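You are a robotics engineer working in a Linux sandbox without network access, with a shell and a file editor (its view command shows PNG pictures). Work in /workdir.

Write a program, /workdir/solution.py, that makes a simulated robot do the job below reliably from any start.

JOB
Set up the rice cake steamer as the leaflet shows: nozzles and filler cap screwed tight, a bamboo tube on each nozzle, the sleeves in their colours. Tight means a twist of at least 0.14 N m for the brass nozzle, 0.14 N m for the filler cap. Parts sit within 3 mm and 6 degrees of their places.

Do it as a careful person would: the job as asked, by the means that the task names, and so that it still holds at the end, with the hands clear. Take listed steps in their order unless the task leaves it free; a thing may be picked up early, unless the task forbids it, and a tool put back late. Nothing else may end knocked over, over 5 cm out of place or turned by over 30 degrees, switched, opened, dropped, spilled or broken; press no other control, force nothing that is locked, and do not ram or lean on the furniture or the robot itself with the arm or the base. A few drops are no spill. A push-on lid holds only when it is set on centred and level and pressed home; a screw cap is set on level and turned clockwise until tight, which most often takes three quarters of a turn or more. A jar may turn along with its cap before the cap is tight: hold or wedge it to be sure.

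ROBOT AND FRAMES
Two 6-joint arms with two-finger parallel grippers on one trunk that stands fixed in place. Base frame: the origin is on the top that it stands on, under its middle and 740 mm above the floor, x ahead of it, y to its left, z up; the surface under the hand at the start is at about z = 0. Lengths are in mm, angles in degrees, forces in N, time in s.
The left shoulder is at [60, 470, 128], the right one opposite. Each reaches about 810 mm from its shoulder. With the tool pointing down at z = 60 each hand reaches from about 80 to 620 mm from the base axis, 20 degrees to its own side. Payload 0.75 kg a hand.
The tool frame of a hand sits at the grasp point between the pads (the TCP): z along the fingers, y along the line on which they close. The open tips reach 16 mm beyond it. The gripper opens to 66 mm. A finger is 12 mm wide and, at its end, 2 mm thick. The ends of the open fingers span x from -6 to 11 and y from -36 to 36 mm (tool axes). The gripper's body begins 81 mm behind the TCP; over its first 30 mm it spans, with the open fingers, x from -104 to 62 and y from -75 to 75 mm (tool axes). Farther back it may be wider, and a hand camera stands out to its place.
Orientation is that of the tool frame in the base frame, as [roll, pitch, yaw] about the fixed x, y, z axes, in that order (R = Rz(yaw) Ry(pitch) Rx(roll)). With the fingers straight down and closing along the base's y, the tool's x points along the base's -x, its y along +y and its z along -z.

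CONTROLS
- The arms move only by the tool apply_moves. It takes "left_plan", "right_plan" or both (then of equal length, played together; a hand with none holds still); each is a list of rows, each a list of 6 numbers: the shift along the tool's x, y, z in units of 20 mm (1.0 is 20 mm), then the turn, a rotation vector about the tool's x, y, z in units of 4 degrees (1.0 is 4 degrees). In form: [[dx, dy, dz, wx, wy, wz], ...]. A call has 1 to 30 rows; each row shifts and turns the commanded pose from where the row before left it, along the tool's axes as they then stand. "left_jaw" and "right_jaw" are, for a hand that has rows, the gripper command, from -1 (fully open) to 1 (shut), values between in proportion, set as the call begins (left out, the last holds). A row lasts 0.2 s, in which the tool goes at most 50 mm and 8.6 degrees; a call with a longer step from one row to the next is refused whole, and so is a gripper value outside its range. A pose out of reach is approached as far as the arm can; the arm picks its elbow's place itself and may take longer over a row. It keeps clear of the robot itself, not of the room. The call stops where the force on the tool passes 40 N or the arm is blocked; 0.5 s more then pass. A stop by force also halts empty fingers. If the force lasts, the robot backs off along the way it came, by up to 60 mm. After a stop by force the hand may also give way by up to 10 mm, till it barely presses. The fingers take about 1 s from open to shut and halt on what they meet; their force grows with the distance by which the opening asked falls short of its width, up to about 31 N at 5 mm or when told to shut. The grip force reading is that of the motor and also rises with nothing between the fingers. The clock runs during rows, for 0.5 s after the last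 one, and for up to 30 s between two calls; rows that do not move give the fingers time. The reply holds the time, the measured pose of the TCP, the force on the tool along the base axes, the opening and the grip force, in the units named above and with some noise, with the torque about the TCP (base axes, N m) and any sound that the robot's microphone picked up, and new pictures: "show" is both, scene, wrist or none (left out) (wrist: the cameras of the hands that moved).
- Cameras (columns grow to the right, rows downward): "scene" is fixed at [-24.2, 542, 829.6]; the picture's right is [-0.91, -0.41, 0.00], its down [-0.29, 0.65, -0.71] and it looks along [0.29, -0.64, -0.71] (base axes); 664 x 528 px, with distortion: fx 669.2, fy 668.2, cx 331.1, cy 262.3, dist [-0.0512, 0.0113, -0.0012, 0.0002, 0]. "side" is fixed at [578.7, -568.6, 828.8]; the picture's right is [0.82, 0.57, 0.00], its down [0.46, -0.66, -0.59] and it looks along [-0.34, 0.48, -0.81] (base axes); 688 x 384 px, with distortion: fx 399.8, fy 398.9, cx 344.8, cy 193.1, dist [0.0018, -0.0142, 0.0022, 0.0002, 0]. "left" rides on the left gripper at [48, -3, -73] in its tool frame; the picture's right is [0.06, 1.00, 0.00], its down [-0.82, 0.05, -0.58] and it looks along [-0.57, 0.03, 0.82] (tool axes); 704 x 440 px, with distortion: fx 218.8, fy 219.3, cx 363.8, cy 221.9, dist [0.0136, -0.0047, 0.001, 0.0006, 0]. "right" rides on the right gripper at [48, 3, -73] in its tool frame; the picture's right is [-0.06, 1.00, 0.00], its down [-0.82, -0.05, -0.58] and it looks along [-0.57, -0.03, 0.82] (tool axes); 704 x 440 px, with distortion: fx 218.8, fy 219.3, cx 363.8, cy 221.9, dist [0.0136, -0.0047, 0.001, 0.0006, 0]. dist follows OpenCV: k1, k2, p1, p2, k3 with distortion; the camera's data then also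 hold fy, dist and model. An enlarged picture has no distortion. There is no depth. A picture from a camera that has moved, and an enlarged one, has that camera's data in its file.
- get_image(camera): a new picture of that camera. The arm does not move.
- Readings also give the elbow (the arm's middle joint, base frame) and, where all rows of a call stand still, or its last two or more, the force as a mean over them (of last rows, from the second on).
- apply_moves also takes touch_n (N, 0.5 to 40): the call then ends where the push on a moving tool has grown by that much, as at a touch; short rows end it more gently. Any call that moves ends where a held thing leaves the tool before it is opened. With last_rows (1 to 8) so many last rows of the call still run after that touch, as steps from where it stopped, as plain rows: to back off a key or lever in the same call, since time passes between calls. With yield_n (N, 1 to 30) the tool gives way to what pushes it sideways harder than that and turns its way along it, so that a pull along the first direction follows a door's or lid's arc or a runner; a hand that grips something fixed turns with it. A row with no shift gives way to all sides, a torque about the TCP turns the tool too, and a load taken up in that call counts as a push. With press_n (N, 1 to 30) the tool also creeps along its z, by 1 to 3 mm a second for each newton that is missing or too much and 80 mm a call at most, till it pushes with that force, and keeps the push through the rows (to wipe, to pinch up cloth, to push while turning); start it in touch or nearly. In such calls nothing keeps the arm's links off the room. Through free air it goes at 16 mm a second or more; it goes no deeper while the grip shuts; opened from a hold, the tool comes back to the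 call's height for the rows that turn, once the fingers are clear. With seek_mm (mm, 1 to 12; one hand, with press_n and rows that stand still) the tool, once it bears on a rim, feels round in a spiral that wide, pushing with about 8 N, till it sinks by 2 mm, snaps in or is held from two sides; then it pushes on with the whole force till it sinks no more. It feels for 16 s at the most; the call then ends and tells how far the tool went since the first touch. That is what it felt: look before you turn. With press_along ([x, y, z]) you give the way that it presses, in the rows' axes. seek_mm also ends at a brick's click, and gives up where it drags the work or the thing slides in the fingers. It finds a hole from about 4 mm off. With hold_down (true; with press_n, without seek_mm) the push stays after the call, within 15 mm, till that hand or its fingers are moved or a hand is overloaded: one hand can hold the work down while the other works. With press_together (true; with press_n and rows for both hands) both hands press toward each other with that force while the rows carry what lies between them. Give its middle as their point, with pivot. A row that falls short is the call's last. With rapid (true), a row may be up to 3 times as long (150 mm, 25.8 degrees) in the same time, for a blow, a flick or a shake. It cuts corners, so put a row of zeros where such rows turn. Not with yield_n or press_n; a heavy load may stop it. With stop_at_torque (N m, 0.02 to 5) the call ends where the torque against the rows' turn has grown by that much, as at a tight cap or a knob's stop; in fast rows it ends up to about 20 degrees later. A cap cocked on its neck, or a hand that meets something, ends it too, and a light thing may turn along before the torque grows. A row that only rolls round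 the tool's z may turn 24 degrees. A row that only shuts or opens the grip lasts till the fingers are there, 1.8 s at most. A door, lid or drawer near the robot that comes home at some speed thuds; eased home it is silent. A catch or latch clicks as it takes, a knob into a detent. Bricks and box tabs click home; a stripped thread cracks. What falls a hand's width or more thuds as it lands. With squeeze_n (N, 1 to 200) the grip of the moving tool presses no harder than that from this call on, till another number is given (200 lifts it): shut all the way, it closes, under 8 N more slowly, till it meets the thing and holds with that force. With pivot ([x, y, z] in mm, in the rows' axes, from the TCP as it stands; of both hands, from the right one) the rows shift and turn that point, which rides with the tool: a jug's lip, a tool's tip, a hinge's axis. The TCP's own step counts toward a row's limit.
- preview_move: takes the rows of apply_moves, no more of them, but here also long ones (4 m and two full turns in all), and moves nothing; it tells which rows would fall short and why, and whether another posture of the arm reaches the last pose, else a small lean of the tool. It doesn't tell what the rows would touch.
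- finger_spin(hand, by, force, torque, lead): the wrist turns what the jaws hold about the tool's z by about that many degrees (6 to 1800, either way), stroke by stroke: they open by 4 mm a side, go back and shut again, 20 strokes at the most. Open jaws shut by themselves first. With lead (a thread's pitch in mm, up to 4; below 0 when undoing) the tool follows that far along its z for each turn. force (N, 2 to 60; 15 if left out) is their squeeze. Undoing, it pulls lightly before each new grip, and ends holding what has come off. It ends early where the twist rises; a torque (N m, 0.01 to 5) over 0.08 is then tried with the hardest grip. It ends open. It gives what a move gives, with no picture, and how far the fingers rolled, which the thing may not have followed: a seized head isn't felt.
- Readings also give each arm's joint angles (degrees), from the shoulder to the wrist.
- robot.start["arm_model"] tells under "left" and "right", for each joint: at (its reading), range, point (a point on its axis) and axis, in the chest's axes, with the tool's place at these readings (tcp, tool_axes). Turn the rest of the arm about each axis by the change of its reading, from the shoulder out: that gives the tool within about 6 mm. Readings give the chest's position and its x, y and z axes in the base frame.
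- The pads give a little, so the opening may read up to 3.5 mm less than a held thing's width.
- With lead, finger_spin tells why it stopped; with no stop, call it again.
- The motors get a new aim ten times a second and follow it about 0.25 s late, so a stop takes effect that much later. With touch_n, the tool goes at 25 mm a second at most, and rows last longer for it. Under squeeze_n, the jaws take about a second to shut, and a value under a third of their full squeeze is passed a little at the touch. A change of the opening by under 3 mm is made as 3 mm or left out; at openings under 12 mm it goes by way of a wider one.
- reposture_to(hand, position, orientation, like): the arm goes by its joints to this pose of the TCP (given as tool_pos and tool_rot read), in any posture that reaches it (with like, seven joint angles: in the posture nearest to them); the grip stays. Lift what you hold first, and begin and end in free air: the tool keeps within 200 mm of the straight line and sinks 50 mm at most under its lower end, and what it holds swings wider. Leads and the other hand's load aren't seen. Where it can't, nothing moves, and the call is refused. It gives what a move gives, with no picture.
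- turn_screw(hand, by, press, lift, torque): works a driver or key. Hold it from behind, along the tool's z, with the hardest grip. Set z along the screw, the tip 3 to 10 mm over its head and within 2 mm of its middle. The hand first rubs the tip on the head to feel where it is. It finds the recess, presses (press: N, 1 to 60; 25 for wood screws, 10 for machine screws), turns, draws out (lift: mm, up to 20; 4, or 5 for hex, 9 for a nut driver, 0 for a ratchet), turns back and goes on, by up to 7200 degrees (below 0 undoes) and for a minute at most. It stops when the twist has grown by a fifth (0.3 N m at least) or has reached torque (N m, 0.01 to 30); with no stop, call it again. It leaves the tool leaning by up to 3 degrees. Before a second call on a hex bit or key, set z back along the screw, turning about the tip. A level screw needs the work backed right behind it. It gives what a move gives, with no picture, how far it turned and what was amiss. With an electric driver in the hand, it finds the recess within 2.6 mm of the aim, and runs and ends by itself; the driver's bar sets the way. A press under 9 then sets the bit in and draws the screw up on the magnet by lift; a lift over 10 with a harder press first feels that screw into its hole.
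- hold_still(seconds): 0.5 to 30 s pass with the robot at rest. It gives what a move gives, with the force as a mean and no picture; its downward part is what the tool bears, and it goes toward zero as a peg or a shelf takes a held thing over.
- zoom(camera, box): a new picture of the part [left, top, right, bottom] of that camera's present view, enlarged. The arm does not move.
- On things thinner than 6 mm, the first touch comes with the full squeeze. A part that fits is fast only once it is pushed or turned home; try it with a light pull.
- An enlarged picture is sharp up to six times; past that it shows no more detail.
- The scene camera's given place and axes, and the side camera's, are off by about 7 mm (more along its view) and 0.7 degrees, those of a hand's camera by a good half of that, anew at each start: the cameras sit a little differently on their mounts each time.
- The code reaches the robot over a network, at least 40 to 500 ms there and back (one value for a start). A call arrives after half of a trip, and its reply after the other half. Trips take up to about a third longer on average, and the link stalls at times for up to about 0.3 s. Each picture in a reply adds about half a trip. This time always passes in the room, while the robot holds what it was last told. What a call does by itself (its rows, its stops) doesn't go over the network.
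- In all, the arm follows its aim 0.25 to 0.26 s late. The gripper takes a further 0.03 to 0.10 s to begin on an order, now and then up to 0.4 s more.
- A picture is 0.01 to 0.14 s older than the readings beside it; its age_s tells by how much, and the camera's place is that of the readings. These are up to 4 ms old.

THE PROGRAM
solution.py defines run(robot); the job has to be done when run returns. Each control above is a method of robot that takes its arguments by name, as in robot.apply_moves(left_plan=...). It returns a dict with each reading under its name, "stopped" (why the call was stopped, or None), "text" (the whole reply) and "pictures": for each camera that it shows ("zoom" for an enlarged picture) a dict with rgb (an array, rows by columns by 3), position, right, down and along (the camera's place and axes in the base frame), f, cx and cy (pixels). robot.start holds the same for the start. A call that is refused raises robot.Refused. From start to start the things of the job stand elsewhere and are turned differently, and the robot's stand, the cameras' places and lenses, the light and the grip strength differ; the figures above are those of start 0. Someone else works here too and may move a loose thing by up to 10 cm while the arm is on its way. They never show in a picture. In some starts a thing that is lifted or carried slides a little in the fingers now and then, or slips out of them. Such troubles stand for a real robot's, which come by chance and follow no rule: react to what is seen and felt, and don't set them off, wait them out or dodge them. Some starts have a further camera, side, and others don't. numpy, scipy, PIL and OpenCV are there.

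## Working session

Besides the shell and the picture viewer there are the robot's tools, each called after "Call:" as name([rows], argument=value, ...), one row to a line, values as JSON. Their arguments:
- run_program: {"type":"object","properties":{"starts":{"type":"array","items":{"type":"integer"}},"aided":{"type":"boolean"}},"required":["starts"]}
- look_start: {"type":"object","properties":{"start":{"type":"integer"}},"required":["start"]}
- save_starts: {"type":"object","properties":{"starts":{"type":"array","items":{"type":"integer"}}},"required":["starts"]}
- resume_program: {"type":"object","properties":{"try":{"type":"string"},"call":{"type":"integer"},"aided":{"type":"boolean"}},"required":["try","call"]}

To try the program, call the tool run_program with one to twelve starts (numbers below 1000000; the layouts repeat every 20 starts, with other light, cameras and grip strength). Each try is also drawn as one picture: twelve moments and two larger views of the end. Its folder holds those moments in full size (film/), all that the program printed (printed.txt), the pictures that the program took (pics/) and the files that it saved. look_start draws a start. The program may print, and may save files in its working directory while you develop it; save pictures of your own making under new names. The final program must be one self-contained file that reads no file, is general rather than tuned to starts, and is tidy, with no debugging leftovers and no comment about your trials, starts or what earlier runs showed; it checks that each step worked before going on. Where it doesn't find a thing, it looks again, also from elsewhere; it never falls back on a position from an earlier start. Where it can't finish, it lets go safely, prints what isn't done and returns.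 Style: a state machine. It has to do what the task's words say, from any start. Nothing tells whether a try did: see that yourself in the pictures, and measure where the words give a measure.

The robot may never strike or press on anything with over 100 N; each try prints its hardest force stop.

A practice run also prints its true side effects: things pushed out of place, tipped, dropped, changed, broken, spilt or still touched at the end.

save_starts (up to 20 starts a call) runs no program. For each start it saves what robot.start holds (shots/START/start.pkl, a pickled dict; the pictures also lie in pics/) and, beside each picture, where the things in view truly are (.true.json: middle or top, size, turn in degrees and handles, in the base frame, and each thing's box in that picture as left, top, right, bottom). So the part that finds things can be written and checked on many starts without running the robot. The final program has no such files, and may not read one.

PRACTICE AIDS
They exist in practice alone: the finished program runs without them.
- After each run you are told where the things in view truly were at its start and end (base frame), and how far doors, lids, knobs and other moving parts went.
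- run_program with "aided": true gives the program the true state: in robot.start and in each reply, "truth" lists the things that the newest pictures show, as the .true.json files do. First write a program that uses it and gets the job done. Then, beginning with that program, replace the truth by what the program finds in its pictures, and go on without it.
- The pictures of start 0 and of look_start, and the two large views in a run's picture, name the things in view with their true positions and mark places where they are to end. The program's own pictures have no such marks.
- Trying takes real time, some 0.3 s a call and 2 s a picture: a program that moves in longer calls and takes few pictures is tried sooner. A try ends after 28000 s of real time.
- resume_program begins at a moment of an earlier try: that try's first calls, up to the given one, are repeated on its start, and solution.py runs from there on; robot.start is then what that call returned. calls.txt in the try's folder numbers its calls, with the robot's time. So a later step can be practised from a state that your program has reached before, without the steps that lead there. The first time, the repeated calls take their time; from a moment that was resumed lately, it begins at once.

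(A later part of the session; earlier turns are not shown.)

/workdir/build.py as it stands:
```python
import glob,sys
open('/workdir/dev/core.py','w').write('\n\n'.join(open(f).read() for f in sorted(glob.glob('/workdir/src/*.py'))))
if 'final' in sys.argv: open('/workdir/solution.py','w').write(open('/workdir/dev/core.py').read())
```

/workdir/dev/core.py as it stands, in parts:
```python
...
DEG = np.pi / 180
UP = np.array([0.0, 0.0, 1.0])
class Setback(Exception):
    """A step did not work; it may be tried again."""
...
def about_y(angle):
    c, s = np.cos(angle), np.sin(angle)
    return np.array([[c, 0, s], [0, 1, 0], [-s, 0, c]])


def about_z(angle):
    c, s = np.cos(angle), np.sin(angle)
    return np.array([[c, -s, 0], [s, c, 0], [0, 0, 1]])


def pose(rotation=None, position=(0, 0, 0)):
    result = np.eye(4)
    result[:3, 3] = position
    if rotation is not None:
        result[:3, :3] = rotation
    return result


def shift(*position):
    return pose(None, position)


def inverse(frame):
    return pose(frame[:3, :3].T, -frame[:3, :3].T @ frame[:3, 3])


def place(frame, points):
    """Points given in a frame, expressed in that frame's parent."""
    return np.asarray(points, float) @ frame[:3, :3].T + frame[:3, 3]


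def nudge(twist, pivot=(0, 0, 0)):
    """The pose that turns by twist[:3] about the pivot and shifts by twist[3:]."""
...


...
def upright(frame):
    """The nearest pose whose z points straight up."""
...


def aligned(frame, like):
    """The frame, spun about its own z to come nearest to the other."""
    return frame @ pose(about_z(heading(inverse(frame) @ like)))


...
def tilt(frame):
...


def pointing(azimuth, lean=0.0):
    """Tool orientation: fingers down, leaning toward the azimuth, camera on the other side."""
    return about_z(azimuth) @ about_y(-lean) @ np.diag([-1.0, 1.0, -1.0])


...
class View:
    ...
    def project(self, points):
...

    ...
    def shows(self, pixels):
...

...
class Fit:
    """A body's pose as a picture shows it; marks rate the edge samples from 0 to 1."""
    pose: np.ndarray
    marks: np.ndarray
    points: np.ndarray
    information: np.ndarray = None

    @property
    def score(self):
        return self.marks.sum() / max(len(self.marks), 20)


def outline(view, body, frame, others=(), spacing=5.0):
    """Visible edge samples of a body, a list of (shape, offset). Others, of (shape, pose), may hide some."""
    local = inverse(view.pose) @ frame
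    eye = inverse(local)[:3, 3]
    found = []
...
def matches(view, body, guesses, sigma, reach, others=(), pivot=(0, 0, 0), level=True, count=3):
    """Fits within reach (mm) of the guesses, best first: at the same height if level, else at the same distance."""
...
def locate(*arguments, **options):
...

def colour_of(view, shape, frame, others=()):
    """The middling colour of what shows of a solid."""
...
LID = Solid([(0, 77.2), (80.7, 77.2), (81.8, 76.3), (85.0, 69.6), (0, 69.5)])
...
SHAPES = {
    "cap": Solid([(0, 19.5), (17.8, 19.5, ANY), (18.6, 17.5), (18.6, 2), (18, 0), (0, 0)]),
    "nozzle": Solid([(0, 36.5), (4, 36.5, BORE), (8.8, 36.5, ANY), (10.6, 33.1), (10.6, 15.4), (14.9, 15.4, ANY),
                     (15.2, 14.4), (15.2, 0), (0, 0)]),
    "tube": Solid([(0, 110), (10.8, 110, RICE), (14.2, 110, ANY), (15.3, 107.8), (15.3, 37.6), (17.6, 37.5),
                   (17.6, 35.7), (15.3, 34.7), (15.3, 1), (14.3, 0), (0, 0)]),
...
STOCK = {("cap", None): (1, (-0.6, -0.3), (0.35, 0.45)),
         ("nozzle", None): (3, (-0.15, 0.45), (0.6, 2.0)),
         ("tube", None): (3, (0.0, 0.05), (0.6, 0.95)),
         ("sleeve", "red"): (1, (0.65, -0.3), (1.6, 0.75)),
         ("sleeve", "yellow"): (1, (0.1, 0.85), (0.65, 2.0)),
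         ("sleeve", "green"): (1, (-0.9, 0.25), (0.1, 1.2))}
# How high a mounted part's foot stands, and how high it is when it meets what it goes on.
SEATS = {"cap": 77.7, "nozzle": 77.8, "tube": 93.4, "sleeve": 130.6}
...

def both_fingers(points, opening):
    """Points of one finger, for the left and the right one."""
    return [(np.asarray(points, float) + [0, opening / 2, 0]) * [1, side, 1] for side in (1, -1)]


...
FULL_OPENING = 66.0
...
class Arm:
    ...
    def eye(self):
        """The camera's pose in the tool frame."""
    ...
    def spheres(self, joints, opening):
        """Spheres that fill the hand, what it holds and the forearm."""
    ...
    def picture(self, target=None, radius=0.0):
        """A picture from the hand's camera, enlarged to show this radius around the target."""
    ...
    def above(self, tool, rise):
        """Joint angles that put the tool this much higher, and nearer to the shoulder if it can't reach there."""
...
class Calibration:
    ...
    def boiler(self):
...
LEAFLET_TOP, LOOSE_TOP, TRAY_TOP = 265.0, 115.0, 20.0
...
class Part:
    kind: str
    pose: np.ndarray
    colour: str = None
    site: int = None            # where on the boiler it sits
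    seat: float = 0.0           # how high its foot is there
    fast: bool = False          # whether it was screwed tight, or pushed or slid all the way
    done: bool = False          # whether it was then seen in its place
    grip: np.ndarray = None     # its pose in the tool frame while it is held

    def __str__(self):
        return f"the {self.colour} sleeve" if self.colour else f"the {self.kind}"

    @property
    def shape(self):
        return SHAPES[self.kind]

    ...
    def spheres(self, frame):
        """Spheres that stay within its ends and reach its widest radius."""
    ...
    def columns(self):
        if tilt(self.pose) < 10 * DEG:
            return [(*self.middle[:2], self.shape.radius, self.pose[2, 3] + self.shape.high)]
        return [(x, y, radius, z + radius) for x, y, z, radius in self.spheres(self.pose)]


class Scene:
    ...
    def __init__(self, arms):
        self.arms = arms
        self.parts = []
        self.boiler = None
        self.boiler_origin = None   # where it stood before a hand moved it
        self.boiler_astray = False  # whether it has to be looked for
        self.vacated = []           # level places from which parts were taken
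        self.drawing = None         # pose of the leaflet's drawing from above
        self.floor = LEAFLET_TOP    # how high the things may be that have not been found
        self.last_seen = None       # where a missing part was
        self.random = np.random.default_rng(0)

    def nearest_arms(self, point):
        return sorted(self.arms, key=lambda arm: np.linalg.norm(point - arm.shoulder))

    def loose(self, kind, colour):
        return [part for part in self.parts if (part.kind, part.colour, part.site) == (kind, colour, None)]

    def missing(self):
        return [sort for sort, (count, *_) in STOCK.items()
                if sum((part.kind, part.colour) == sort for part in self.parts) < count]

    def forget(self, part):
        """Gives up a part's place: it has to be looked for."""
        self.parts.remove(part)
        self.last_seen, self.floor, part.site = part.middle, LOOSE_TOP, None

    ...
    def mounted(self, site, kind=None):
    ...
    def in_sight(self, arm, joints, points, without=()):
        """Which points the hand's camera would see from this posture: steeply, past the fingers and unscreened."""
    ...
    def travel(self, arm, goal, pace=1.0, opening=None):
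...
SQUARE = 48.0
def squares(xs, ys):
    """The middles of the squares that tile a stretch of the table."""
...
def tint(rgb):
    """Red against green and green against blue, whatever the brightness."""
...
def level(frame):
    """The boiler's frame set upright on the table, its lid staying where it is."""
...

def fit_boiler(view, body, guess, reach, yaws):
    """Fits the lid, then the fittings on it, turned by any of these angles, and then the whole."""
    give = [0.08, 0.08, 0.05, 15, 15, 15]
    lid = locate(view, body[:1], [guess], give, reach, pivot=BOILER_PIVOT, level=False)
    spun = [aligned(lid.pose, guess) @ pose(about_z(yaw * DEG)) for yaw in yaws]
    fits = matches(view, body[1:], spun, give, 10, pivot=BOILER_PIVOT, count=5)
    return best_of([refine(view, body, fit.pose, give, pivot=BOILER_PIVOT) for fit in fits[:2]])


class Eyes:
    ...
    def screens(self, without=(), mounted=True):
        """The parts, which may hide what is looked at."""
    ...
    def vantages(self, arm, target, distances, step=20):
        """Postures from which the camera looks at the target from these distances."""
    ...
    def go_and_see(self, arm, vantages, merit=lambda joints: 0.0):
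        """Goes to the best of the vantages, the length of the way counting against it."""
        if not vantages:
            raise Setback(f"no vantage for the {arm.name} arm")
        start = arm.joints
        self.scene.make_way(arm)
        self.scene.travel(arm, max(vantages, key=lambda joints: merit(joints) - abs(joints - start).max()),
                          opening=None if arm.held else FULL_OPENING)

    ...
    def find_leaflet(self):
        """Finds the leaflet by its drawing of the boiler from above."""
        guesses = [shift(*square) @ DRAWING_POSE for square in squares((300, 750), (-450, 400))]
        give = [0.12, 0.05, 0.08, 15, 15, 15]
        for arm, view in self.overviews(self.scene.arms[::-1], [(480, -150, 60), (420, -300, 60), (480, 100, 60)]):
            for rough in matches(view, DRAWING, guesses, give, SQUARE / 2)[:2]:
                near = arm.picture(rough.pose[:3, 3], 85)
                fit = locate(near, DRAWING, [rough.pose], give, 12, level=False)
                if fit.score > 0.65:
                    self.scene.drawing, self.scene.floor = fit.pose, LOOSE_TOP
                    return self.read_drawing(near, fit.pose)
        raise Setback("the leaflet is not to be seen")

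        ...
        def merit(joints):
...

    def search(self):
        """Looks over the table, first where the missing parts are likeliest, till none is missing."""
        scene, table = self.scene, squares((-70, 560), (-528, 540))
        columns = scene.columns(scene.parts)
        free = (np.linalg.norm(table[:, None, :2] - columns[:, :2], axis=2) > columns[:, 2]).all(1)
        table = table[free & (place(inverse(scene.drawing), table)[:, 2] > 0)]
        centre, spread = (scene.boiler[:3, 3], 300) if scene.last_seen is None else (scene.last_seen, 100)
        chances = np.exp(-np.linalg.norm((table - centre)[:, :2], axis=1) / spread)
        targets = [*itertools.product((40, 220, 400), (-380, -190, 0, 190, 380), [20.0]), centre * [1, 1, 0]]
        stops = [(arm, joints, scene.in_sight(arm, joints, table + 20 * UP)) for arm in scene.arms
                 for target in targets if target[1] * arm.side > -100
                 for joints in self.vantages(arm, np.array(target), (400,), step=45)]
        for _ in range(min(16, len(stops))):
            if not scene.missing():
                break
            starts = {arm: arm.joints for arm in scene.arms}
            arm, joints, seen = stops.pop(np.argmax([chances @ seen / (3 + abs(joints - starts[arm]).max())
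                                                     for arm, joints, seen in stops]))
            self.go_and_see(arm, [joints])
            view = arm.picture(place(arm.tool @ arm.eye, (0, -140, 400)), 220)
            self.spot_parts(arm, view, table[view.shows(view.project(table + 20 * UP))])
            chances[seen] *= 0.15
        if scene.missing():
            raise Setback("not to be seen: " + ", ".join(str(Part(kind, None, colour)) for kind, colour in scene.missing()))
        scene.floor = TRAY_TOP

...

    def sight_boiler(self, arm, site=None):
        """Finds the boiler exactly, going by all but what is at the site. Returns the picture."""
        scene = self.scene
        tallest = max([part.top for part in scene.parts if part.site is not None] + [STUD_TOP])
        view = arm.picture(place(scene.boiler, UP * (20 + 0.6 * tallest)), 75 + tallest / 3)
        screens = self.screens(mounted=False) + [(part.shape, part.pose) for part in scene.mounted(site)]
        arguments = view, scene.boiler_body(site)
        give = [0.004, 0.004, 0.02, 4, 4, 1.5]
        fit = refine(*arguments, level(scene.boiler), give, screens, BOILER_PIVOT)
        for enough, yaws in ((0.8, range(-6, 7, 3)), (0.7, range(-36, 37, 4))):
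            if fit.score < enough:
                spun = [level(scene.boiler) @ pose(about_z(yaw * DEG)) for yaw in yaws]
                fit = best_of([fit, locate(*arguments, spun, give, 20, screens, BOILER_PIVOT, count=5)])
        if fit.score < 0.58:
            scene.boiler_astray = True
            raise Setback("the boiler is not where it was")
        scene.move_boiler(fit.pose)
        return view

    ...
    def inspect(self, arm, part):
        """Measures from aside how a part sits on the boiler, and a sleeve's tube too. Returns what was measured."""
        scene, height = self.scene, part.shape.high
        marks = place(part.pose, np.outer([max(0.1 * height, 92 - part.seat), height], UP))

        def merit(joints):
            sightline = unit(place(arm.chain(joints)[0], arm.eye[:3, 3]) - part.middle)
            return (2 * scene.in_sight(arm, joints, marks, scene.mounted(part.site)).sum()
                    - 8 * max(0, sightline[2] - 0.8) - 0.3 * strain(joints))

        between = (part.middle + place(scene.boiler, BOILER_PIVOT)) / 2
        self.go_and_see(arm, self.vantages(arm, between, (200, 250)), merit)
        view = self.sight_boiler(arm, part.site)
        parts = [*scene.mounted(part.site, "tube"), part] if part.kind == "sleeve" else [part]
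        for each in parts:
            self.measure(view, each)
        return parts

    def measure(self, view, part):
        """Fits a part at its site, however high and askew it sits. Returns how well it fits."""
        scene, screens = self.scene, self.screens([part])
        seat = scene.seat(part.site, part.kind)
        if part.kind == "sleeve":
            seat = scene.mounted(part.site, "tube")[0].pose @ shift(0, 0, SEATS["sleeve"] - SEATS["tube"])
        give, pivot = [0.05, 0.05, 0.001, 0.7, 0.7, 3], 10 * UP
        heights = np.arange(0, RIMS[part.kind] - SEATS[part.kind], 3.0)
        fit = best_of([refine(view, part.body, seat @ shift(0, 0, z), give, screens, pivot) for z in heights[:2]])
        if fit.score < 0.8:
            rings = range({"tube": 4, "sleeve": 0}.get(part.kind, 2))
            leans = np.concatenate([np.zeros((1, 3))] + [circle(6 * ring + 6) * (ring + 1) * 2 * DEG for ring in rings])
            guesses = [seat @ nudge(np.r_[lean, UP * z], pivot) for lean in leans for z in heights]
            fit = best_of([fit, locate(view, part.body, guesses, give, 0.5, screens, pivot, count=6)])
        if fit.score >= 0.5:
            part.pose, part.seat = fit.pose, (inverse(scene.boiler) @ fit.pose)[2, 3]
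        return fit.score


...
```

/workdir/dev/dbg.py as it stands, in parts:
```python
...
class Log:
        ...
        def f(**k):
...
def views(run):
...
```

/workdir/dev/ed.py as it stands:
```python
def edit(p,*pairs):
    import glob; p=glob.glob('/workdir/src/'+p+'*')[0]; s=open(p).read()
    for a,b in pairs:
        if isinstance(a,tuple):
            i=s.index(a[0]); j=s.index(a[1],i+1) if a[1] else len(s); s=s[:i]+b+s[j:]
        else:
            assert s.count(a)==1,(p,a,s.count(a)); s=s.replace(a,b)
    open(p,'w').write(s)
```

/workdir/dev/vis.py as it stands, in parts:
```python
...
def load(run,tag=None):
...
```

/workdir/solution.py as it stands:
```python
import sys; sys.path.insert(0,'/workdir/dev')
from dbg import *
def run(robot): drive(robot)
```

```bash
cd /workdir/dev; cat > e2.py <<'E'
from ed import edit
edit('30',("# How high a mounted part's foot stands,",'''# How a fallen part lies: its tilt, the height of its middle, and by what steps it is turned when it is looked for.
LYING = {"cap": (90, 18.6, range(0, 360, 20)), "nozzle": (107, 14.0, range(0, 360, 20)),
         "tube": (92, 17.0, range(0, 360, 6)), "sleeve": (90, 20.4, range(0, 180, 15))}
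# How high a mounted part's foot stands,'''),
("def both_fingers(",'''def lying(kind):
    """The poses of a part that has fallen on the origin."""
    slope, height, yaws = LYING[kind]
    return [pose(about_z(yaw * DEG) @ about_y(slope * DEG), UP * height) @ shift(0, 0, -SHAPES[kind].high / 2)
            for yaw in yaws]


def both_fingers('''))
edit('10',("def pointing(",'''def span(a, b):
    """The distance between two points, seen from above."""
    return np.linalg.norm(a[..., :2] - b[..., :2], axis=-1)


def pointing('''))
edit('50',("    grip: np.ndarray = None     # its pose","    unseen: int = 0             # how many looks in a row did not find it there\n    grip: np.ndarray = None     # its pose"),
('''    @property
    def top(self):''','''    @property
    def fallen(self):
        return tilt(self.pose) > 15 * DEG

    @property
    def top(self):'''),
('''        if tilt(self.pose) < 10 * DEG:
            return [(*self.middle[:2], self.shape.radius, self.pose[2, 3] + self.shape.high)]
        return [(x, y, radius, z + radius) for x, y, z, radius in self.spheres(self.pose)]
''','''        if self.fallen:
            return [(x, y, radius, z + radius) for x, y, z, radius in self.spheres(self.pose)]
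        return [(*self.middle[:2], self.shape.radius, self.pose[2, 3] + self.shape.high)]
'''),
('''        self.floor = LEAFLET_TOP    # how high the things may be that have not been found
        self.last_seen = None       # where a missing part was
        self.random = np.random.default_rng(0)
''','''        self.last_seen = None       # where a missing part was
        self.unrest = 0.0           # how freely other ways than the best are tried
        self.random = np.random.default_rng(0)

    @property
    def floor(self):
        """How high the things may be whose places are not known."""
        return LEAFLET_TOP if self.drawing is None else LOOSE_TOP if self.missing() else TRAY_TOP

    def whim(self):
        """A random cost, so that what failed is not tried in the same way again."""
        return self.unrest * self.random.random()
'''),
("        self.last_seen, self.floor, part.site = part.middle, LOOSE_TOP, None","        self.last_seen, part.site = part.middle, None"))
edit('60',("        self.scene.travel(arm, max(vantages, key=lambda joints: merit(joints) - abs(joints - start).max()),\n                          opening=None if arm.held else FULL_OPENING)",
"        best = max(vantages, key=lambda joints: merit(joints) - abs(joints - start).max() - 2 * self.scene.whim())\n        self.scene.travel(arm, best, opening=None if arm.held else FULL_OPENING)"),
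("self.scene.drawing, self.scene.floor = fit.pose, LOOSE_TOP","self.scene.drawing = fit.pose"),
(("    def search(self):","    def sight_boiler("),'''    def haunts(self):
        """The squares on which a missing part may be, and how likely each one is."""
        scene, table = self.scene, squares((-70, 560), (-528, 540))
        columns = scene.columns(scene.parts)
        free = (span(table[:, None], columns) > columns[:, 2] - SQUARE / 2).all(1)
        spots = table[free & (place(inverse(scene.drawing), table)[:, 2] > -SQUARE / 2)]
        if scene.last_seen is None:
            return spots, np.exp(-span(spots, scene.boiler[:3, 3]) / 300)
        spots = np.r_[spots, squares((-48, 50), (-48, 50)) + place(scene.boiler, UP * (LID.high - 2))]
        return spots, np.exp(-span(spots, scene.last_seen) / 100)

    def search(self):
        """Looks over the table, first where the missing parts are likeliest, till none is missing."""
        scene = self.scene
        spots, chances = self.haunts()
        targets = [*itertools.product((40, 220, 400), (-380, -190, 0, 190, 380), [20.0]), spots[chances.argmax()]]
        stops = [(arm, joints, scene.in_sight(arm, joints, spots + 20 * UP)) for arm in scene.arms
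                 for target in targets if target[1] * arm.side > -100
                 for joints in self.vantages(arm, np.array(target), (400,), step=45)]
        for _ in range(min(16, len(stops))):
            starts = {arm: arm.joints for arm in scene.arms}
            arm, joints, seen = stops.pop(np.argmax([chances @ seen / (3 + abs(joints - starts[arm]).max() + scene.whim())
                                                     for arm, joints, seen in stops]))
            self.go_and_see(arm, [joints])
            view = arm.picture(place(arm.tool @ arm.eye, (0, -140, 400)), 220)
            shown = view.shows(view.project(spots + 20 * UP))
            self.spot_parts(arm, view, spots[shown], lambda kind: [np.eye(4)])
            if scene.last_seen is not None:
                self.spot_parts(arm, view, spots[np.argsort(-chances * shown)[:32]], lying)
            if not scene.missing():
                return
            chances[seen] *= 0.15
        scene.last_seen = scene.boiler[:3, 3]
        raise Setback("not to be seen: " + ", ".join(str(Part(kind, None, colour)) for kind, colour in scene.missing()))

    def spot_parts(self, arm, view, spots, attitudes):
        """Adds the missing parts that show at these spots in these attitudes and still look right when enlarged."""
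        found = []
        for kind in {kind for kind, _ in self.scene.missing()}:
            guesses = [shift(*spot + 2 * UP) @ attitude for spot in spots for attitude in attitudes(kind)]
            part = Part(kind, attitudes(kind)[0])
            found += [(fit, Part(kind, fit.pose)) for fit in matches(
                view, part.body, guesses, leeway(part, 10, 2), SQUARE / 2, pivot=part.centre, count=14)]
        for rough, part in sorted(found, key=lambda entry: -entry[0].score):
            if rough.score > (0.6 if part.fallen else 0.68) and self.is_missing(view, part):
                near, fit = self.look_at(arm, part, 15, 8, leeway(part, 10, 2))
                if fit.score > 0.7 and self.is_missing(near, part):
                    self.scene.parts.append(part)

    def is_missing(self, view, part):
        """Whether a part is by itself and coloured like a missing one. It is given that one's colour."""
        if any(np.linalg.norm(other.middle - part.middle) < 28 for other in self.scene.parts):
            return False
        seen = tint(colour_of(view, part.shape, part.pose, self.screens()))
        for kind, colour in self.scene.missing():
            _, least, most = STOCK[kind, colour]
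            if kind == part.kind and (seen > least).all() and (seen < most).all():
                part.colour = colour
                return True
        return False

    def look_at(self, arm, part, margin, reach, give):
        """Fits a loose part in an enlarged picture. Returns both."""
        view, guesses = arm.picture(part.middle, part.shape.high / 2 + 10 + margin), [part.pose]
        if part.fallen:
            guesses = [nudge(np.r_[UP * yaw * DEG, 0, 0, 0], part.middle) @ part.pose
                       for yaw in (-8, -4, 0, 4, 8, 172, 176, 180, 184, 188)]
        fit = locate(view, part.body, guesses, give, reach, self.screens([part]), part.centre,
                     count=8 if part.fallen else 3)
        if fit.score > 0.55:
            part.pose = on_its_side(fit.pose) if part.fallen else upright(fit.pose)
        return view, fit

    def sight(self, arm, part, reach):
        """Finds a loose part exactly, within reach of where it was last seen."""
        before = part.middle
        _, fit = self.look_at(arm, part, reach, reach, leeway(part, 20, 0.7))
        if fit.score <= 0.55 or span(part.middle, before) > 1.5 * reach:
            self.scene.forget(part)
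            raise Setback(f"{part} is not where it was")

'''),
("def fit_boiler(",'''def leeway(part, aside, up):
    """How far a loose part may be turned and shifted from where it is expected, along its own axes."""
    return [0.1, 0.08, 0.001, 6, aside, aside] if part.fallen else [0.003, 0.003, 0.001, aside, aside, up]


def fit_boiler('''),
('''        for each in parts:
            self.measure(view, each)
        return parts
''','''        for each in parts:
            each.unseen = 0 if self.measure(view, each) else each.unseen + 1
            if each.unseen:
                for other in scene.mounted(each.site) if each.unseen > 1 else []:
                    if other.seat >= each.seat:
                        scene.forget(other)
                raise Setback(f"{each} is not to be seen on the boiler")
        return parts
'''),
("Returns how well it fits.","Tells whether it is there."),
('''        if fit.score >= 0.5:
            part.pose, part.seat = fit.pose, (inverse(scene.boiler) @ fit.pose)[2, 3]
        return fit.score
''','''        if fit.score > 0.62:
            part.pose, part.seat = fit.pose, (inverse(scene.boiler) @ fit.pose)[2, 3]
        return fit.score > 0.62
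'''))
edit('10',("def aligned(",'''def on_its_side(frame):
    """The frame, spun about its own z till its y is level."""
    return frame @ pose(about_z(np.arctan2(-frame[2, 1], -frame[2, 0])))


def aligned('''))
edit('50',('''    @property
    def middle(self):
        return place(self.pose, UP * (self.shape.low + self.shape.high) / 2)
''','''    @property
    def centre(self):
        """Its middle in its own frame."""
        return UP * (self.shape.low + self.shape.high) / 2

    @property
    def middle(self):
        return place(self.pose, self.centre)
'''))
E
python3 e2.py; cd ..; python3 build.py; grep -h "OVERVIEW\|ZOOM\|DROP\|FAIL" runs/025_start400/log.txt | cut -c1-170 | head -60
```

```text
FAIL the green sleeve is not where it was
FAIL the tube is not where it was
DROP the tube [  59. -338.   44.] tilt 3 -> [([61.0, -344.0, 55.0], 1), ([353.0, -384.0, 59.0], 0), ([443.0, -392.0, 59.0], 0)]
DROP the tube [ 358. -180.  163.] tilt 3 -> [([62.0, -344.0, 55.0], 0), ([200.0, -180.0, 17.0], 92), ([443.0, -392.0, 59.0], 0)]
DROP the nozzle [341. 176.  40.] tilt 11 -> [([285.0, 100.0, 22.0], 0), ([334.0, 178.0, 22.0], 0), ([395.0, 98.0, 22.0], 0)]
DROP the nozzle [391. 103.  30.] tilt 3 -> [([285.0, 100.0, 22.0], 0), ([334.0, 178.0, 22.0], 0), ([391.0, 108.0, 22.0], 0)]
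DROP the red sleeve [ 364. -241.  168.] tilt 5 -> [([516.0, -197.0, 21.0], 90)]
DROP the yellow sleeve [ 394. -159.  221.] tilt 6 -> [([505.0, -134.0, 21.0], 90)]
DROP the nozzle [284. 101.  38.] tilt 7 -> [([265.0, 149.0, 19.0], 107), ([334.0, 178.0, 22.0], 0), ([391.0, 108.0, 22.0], 0)]
DROP the cap [449. 168.  40.] tilt 1 -> [([448.0, 169.0, 14.0], 0)]
OVERVIEW 215
OVERVIEW 217
ZOOM 218 brass nozzle [334.0, 178.0, 22.0] 0
OVERVIEW 220
OVERVIEW 222
OVERVIEW 225
ZOOM 226 bamboo tube [62.0, -344.0, 55.0] 0
ZOOM 227 bamboo tube [200.0, -180.0, 17.0] 92
OVERVIEW 229
ZOOM 230 bamboo tube [443.0, -392.0, 59.0] 0
ZOOM 231 green rattan sleeve [309.0, -332.0, 24.0] 0
OVERVIEW 233
OVERVIEW 235
```

```bash
cd /workdir/dev; cat > t8.py <<'E'
from dbg import *
import glob,re,copy
KIND=lambda n:next((k for k in ('tube','sleeve','nozzle','cap') if k in n and 'tray' not in n),None)
for run in sorted(glob.glob('/workdir/runs/025_*'))[int(sys.argv[1])::2]:
    V=views(run.split('/')[-1]); job,link,_=pickle.load(open(run+'/dropped.pkl','rb')); s=job.scene; s.parts=[]; s.unrest=0
    ov=[int(l.split()[1]) for l in open(run+'/log.txt') if l.startswith('OVERVIEW')]
    for n in ov:
        v=V[n]
        for t in v.truth:
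            k=KIND(t['name']); c=np.array(t['centre'])
            if not k or not t['tilt'] or t['tilt']<20 or c[2]<0: continue
            if not s.in_sight(s.arms[v.hand=='right'],v.joints,c[None]+[0,0,22])[0] or not v.shows(v.project(c[None]))[0]: continue
            s.last_seen=c+[40,-30,0]; spots,ch=job.eyes.haunts(); shown=v.shows(v.project(spots+20*UP)); spots=spots[np.argsort(-ch*shown)[:32]]
            t0=time.time(); part=Part(k,lying(k)[0])
            fits=matches(v,part.body,[shift(*p+2*UP)@a for p in spots for a in lying(k)],leeway(part,10,2),SQUARE/2,pivot=part.centre,count=14)
            d=[np.linalg.norm(place(f.pose,part.centre)-c) for f in fits]; hit=[i for i in range(len(d)) if d[i]<12]
            print(run[-3:],n,k,c,t['tilt'],'dist %.0f'%np.linalg.norm(c-v.pose[:3,3]),'t%.0f'%(time.time()-t0),'hits',[(i,round(float(fits[i].score),2),round(d[i])) for i in hit[:3]],'others',[round(float(f.score),2) for i,f in enumerate(fits) if d[i]>25][:4],flush=True)
        v.maps={}; v.image=None; v.masked=np.packbits(v.masked,axis=1)
E
(timeout 560 python3 t8.py 0 > /tmp/a.txt 2>&1 & timeout 560 python3 t8.py 1 > /tmp/b.txt 2>&1; wait); cat /tmp/a.txt /tmp/b.txt | sort -k3,3 -k1,1 | cut -c1-150
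```

```text
409 216 cap [247.   7.  88.] 180 dist 371 t1 hits [(0, 0.78, 9), (2, 0.78, 10), (4, 0.76, 10)] others [0.78, 0.77, 0.72, 0.64]
409 220 cap [247.   7.  88.] 180 dist 348 t1 hits [(0, 0.72, 12), (6, 0.67, 11), (11, 0.6, 11)] others [0.71, 0.69, 0.68, 0.62]
409 238 cap [247.   7.  88.] 180 dist 388 t1 hits [(0, 0.93, 10), (1, 0.85, 10), (2, 0.79, 11)] others [0.72, 0.65, 0.6, 0.59]
413 192 cap [413. 122.  19.] 90 dist 439 t1 hits [(0, 0.94, 8)] others [0.82, 0.71, 0.65, 0.65]
413 198 cap [413. 122.  19.] 90 dist 427 t2 hits [(0, 0.93, 6), (1, 0.85, 6), (4, 0.69, 8)] others [0.77, 0.69, 0.67, 0.64]
415 205 cap [380. 216.  14.] 180 dist 407 t1 hits [(2, 0.73, 8), (4, 0.67, 10), (5, 0.66, 9)] others [0.81, 0.75, 0.72, 0.66]
415 209 cap [380. 216.  14.] 180 dist 512 t2 hits [(1, 0.81, 5), (2, 0.76, 6), (7, 0.66, 6)] others [0.83, 0.72, 0.68, 0.66]
400 217 nozzle [265. 149.  19.] 107 dist 442 t5 hits [(1, 0.67, 11)] others [0.69, 0.66, 0.64, 0.64]
400 220 nozzle [265. 149.  19.] 107 dist 364 t2 hits [(2, 0.72, 5), (6, 0.52, 6)] others [0.75, 0.74, 0.59, 0.55]
402 202 nozzle [133. 219.  15.] 107 dist 411 t3 hits [(0, 0.92, 2), (1, 0.92, 2), (2, 0.64, 3)] others [0.63, 0.61, 0.57, 0.57]
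402 202 nozzle [410. 150.  15.] 107 dist 491 t2 hits [(0, 0.81, 2), (1, 0.67, 3), (13, 0.51, 7)] others [0.63, 0.61, 0.61, 0.57]
402 206 nozzle [410. 150.  15.] 107 dist 459 t3 hits [(0, 0.77, 4), (1, 0.75, 3), (2, 0.7, 7)] others [0.63, 0.53, 0.39]
402 208 nozzle [410. 150.  15.] 107 dist 435 t2 hits [] others [0.74, 0.71, 0.7, 0.68]
402 212 nozzle [410. 150.  15.] 107 dist 407 t2 hits [(2, 0.77, 0)] others [0.77, 0.77, 0.7, 0.68]
402 227 nozzle [133. 219.  15.] 107 dist 474 t2 hits [(0, 0.71, 7), (2, 0.58, 2), (6, 0.52, 3)] others [0.64, 0.56, 0.55, 0.54]
409 220 nozzle [201. -35.  93.] 107 dist 367 t2 hits [(1, 0.81, 12), (7, 0.71, 9)] others [0.8, 0.78, 0.76, 0.72]
409 233 nozzle [201. -35.  93.] 107 dist 346 t3 hits [(10, 0.63, 8)] others [0.77, 0.77, 0.75, 0.74]
409 238 nozzle [201. -35.  93.] 107 dist 344 t2 hits [] others [0.85, 0.84, 0.78, 0.75]
413 192 nozzle [282. 275.  19.] 107 dist 378 t2 hits [(0, 0.94, 8)] others [0.78, 0.71, 0.62, 0.59]
413 196 nozzle [282. 275.  19.] 107 dist 465 t3 hits [(0, 0.8, 9), (1, 0.62, 10), (2, 0.59, 9)] others [0.56, 0.5, 0.48, 0.46]
415 205 nozzle [362. 181.  19.] 107 dist 404 t3 hits [(0, 0.71, 10)] others [0.67, 0.65, 0.63, 0.63]
415 209 nozzle [362. 181.  19.] 107 dist 492 t2 hits [(11, 0.63, 6)] others [0.83, 0.77, 0.74, 0.71]
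415 212 nozzle [362. 181.  19.] 107 dist 424 t2 hits [(5, 0.63, 4), (11, 0.53, 4)] others [0.73, 0.69, 0.67, 0.66]
400 235 sleeve [ 506. -133.   21.] 90 dist 490 t1 hits [(1, 0.87, 3), (6, 0.65, 12), (8, 0.6, 5)] others [0.96, 0.68, 0.67, 0.67]
400 235 sleeve [ 516. -197.   21.] 90 dist 483 t2 hits [(0, 0.96, 3), (3, 0.67, 3), (9, 0.59, 3)] others [0.87, 0.68, 0.67, 0.65]
402 208 sleeve [203. -64.  21.] 90 dist 461 t1 hits [(0, 0.77, 2), (6, 0.64, 8), (10, 0.56, 5)] others [0.75, 0.72, 0.72, 0.71]
402 208 sleeve [398.  -1.  20.] 180 dist 484 t1 hits [] others [0.79, 0.77, 0.74, 0.72]
402 212 sleeve [203. -64.  21.] 90 dist 494 t1 hits [(3, 0.7, 2)] others [0.73, 0.7, 0.7, 0.69]
402 212 sleeve [398.  -1.  20.] 180 dist 469 t1 hits [(0, 0.74, 6), (4, 0.67, 5), (10, 0.56, 6)] others [0.7, 0.69, 0.67, 0.64]
402 221 sleeve [ 278. -173.   25.] 90 dist 387 t1 hits [(0, 1.0, 6), (1, 1.0, 6), (2, 1.0, 6)] others [0.63, 0.58, 0.57, 0.53]
402 221 sleeve [398.  -1.  20.] 180 dist 490 t2 hits [(2, 0.69, 9), (4, 0.63, 4), (6, 0.53, 8)] others [1.0, 1.0, 0.63, 0.62]
402 223 sleeve [ 278. -173.   25.] 90 dist 437 t2 hits [(0, 0.87, 5), (1, 0.78, 4), (9, 0.57, 9)] others [0.72, 0.69, 0.67, 0.61]
402 223 sleeve [203. -64.  21.] 90 dist 410 t1 hits [(0, 0.9, 3), (6, 0.65, 5), (7, 0.59, 8)] others [0.87, 0.78, 0.77, 0.69]
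402 227 sleeve [203. -64.  21.] 90 dist 360 t1 hits [(0, 0.92, 3), (8, 0.6, 5)] others [0.77, 0.7, 0.64, 0.64]
402 227 sleeve [398.  -1.  20.] 180 dist 462 t2 hits [(0, 0.64, 7), (3, 0.62, 8), (6, 0.56, 7)] others [0.63, 0.62, 0.61, 0.6]
406 213 sleeve [ 244. -171.   21.] 90 dist 425 t1 hits [(0, 0.79, 4), (1, 0.78, 3), (3, 0.76, 1)] others [0.78, 0.71, 0.69, 0.64]
406 216 sleeve [ 244. -171.   21.] 90 dist 429 t1 hits [(0, 0.89, 2), (1, 0.79, 6), (3, 0.7, 3)] others [0.78, 0.67, 0.64, 0.64]
406 223 sleeve [ 244. -171.   21.] 90 dist 368 t1 hits [(0, 0.85, 2), (1, 0.85, 2), (3, 0.74, 5)] others [0.67, 0.63, 0.61, 0.58]
409 226 sleeve [ 234. -211.   25.] 90 dist 415 t1 hits [(0, 0.98, 8), (5, 0.66, 7), (7, 0.62, 7)] others [0.84, 0.78, 0.73, 0.69]
409 230 sleeve [ 321. -249.   25.] 90 dist 378 t1 hits [(1, 0.98, 7), (6, 0.6, 8), (7, 0.6, 9)] others [0.99, 0.89, 0.83, 0.8]
409 233 sleeve [ 234. -211.   25.] 90 dist 421 t1 hits [(0, 0.95, 7), (3, 0.64, 8), (4, 0.64, 6)] others [0.84, 0.66, 0.64, 0.62]
409 233 sleeve [ 321. -249.   25.] 90 dist 473 t2 hits [(1, 0.84, 7), (2, 0.66, 7)] others [0.95, 0.64, 0.64, 0.64]
409 238 sleeve [ 234. -211.   25.] 90 dist 391 t2 hits [(0, 0.93, 7), (4, 0.61, 6), (5, 0.6, 7)] others [0.87, 0.67, 0.62, 0.55]
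409 238 sleeve [ 321. -249.   25.] 90 dist 443 t1 hits [(1, 0.87, 7)] others [0.93, 0.67, 0.62, 0.61]
413 206 sleeve [404. -43.  21.] 90 dist 470 t2 hits [(0, 0.94, 6), (1, 0.8, 6), (3, 0.67, 6)] others [0.69, 0.63, 0.61, 0.61]
413 213 sleeve [404. -43.  21.] 90 dist 417 t2 hits [(0, 0.89, 6), (4, 0.76, 4), (5, 0.75, 6)] others [0.78, 0.78, 0.76, 0.72]
415 219 sleeve [ 334. -356.   24.] 90 dist 391 t1 hits [(0, 0.9, 11), (7, 0.56, 11), (11, 0.54, 9)] others [0.65, 0.65, 0.62, 0.57]
400 225 tube [ 200. -180.   17.] 92 dist 422 t9 hits [(7, 0.55, 6), (9, 0.54, 6)] others [0.69, 0.66, 0.65, 0.64]
400 233 tube [ 200. -180.   17.] 92 dist 411 t9 hits [] others [0.6, 0.56, 0.55, 0.55]
402 212 tube [312. -52.  54.] 33 dist 461 t6 hits [] others [0.67, 0.62, 0.61, 0.58]
402 221 tube [312. -52.  54.] 33 dist 415 t9 hits [] others [0.61, 0.61, 0.57, 0.57]
402 223 tube [ 215. -180.   21.] 92 dist 413 t7 hits [(0, 0.89, 4), (1, 0.8, 5), (2, 0.78, 5)] others [0.61, 0.58, 0.56, 0.55]
402 227 tube [312. -52.  54.] 33 dist 376 t9 hits [] others [0.56, 0.54, 0.54, 0.51]
406 198 tube [251. 213.  21.] 92 dist 416 t9 hits [(0, 0.88, 3), (1, 0.88, 3), (2, 0.8, 6)] others [0.57, 0.52, 0.5, 0.47]
406 201 tube [251. 213.  21.] 92 dist 409 t8 hits [(0, 0.89, 3), (1, 0.89, 3), (2, 0.76, 5)] others []
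406 207 tube [ 212. -227.   21.] 92 dist 529 t7 hits [(0, 0.9, 2), (1, 0.79, 2), (2, 0.79, 3)] others [0.77, 0.53]
406 213 tube [ 212. -227.   21.] 92 dist 406 t8 hits [(0, 0.84, 2), (1, 0.83, 2), (2, 0.8, 3)] others [0.67, 0.6, 0.58, 0.53]
406 216 tube [ 212. -227.   21.] 92 dist 411 t10 hits [(0, 0.8, 3), (1, 0.79, 2), (4, 0.77, 2)] others [0.79, 0.78, 0.7, 0.62]
406 216 tube [ 387. -239.   24.] 95 dist 409 t7 hits [(0, 0.79, 3), (1, 0.78, 3), (2, 0.7, 5)] others [0.65, 0.6, 0.55, 0.54]
409 216 tube [ 150. -124.   17.] 92 dist 502 t6 hits [] others [0.91, 0.76, 0.74, 0.74]
409 220 tube [ 150. -124.   17.] 92 dist 487 t7 hits [] others [0.91, 0.88, 0.83, 0.79]
409 220 tube [ 377. -111.   17.] 92 dist 503 t7 hits [(3, 0.8, 8), (4, 0.79, 9), (10, 0.69, 9)] others [0.91, 0.88, 0.83, 0.79]
409 226 tube [ 244. -258.   21.] 92 dist 414 t7 hits [(0, 0.93, 7), (1, 0.93, 7), (7, 0.66, 11)] others [0.78, 0.75, 0.73, 0.7]
409 230 tube [ 377. -111.   17.] 92 dist 433 t8 hits [(2, 0.84, 10), (3, 0.7, 10), (4, 0.69, 12)] others [0.89, 0.89, 0.68, 0.67]
409 233 tube [ 150. -124.   17.] 92 dist 391 t12 hits [] others [0.78, 0.78, 0.77, 0.71]
409 233 tube [ 244. -258.   21.] 92 dist 441 t8 hits [(2, 0.77, 6), (4, 0.71, 5), (5, 0.7, 6)] others [0.78, 0.78, 0.71, 0.7]
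409 238 tube [ 150. -124.   17.] 92 dist 370 t7 hits [] others [0.92, 0.91, 0.78, 0.77]
409 238 tube [ 377. -111.   17.] 92 dist 483 t11 hits [(2, 0.89, 10), (5, 0.7, 11), (6, 0.69, 10)] others [0.92, 0.91, 0.75, 0.62]
413 206 tube [ 328. -175.   21.] 92 dist 397 t8 hits [(9, 0.65, 6), (11, 0.61, 7), (12, 0.59, 6)] others [0.93, 0.92, 0.84, 0.79]
413 206 tube [ 385. -249.   24.] 85 dist 398 t8 hits [(0, 0.93, 9), (1, 0.92, 9), (3, 0.79, 8)] others [0.84, 0.74, 0.7, 0.69]
413 206 tube [ 408. -151.   21.] 92 dist 427 t7 hits [(2, 0.84, 6), (4, 0.74, 5), (5, 0.7, 5)] others [0.93, 0.92, 0.79, 0.65]
413 211 tube [ 328. -175.   21.] 92 dist 465 t8 hits [(1, 0.87, 7), (10, 0.62, 8), (11, 0.6, 11)] others [0.89, 0.86, 0.86, 0.83]
413 211 tube [ 385. -249.   24.] 85 dist 511 t7 hits [(0, 0.89, 9), (3, 0.86, 11), (5, 0.78, 10)] others [0.87, 0.86, 0.83, 0.76]
413 213 tube [ 408. -151.   21.] 92 dist 415 t9 hits [(3, 0.84, 6), (8, 0.69, 6), (9, 0.67, 8)] others [0.9, 0.9, 0.89, 0.84]
415 209 tube [  66. -138.   17.] 92 dist 461 t7 hits [(0, 0.68, 9), (1, 0.67, 10), (2, 0.62, 11)] others [0.59, 0.54, 0.53, 0.49]
415 217 tube [  66. -138.   17.] 92 dist 436 t8 hits [(0, 0.77, 9), (1, 0.75, 9), (2, 0.71, 9)] others [0.6, 0.58, 0.56, 0.54]
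415 217 tube [ 304. -300.   21.] 92 dist 432 t8 hits [] others [0.72, 0.68, 0.65, 0.65]
415 219 tube [ 304. -300.   21.] 92 dist 382 t8 hits [(0, 0.82, 9), (1, 0.82, 9), (2, 0.81, 9)] others [0.69, 0.69, 0.63, 0.59]
415 219 tube [ 389. -243.   24.] 85 dist 401 t9 hits [(4, 0.69, 12), (5, 0.69, 11)] others [0.82, 0.82, 0.81, 0.79]
415 225 tube [ 304. -300.   21.] 92 dist 483 t7 hits [(0, 0.73, 12)] others [0.7, 0.69, 0.68, 0.65]
415 225 tube [ 389. -243.   24.] 85 dist 512 t7 hits [(1, 0.7, 12)] others [0.73, 0.69, 0.68, 0.65]
415 228 tube [ 389. -243.   24.] 85 dist 422 t10 hits [(0, 0.8, 8)] others [0.65, 0.59, 0.55, 0.53]
```

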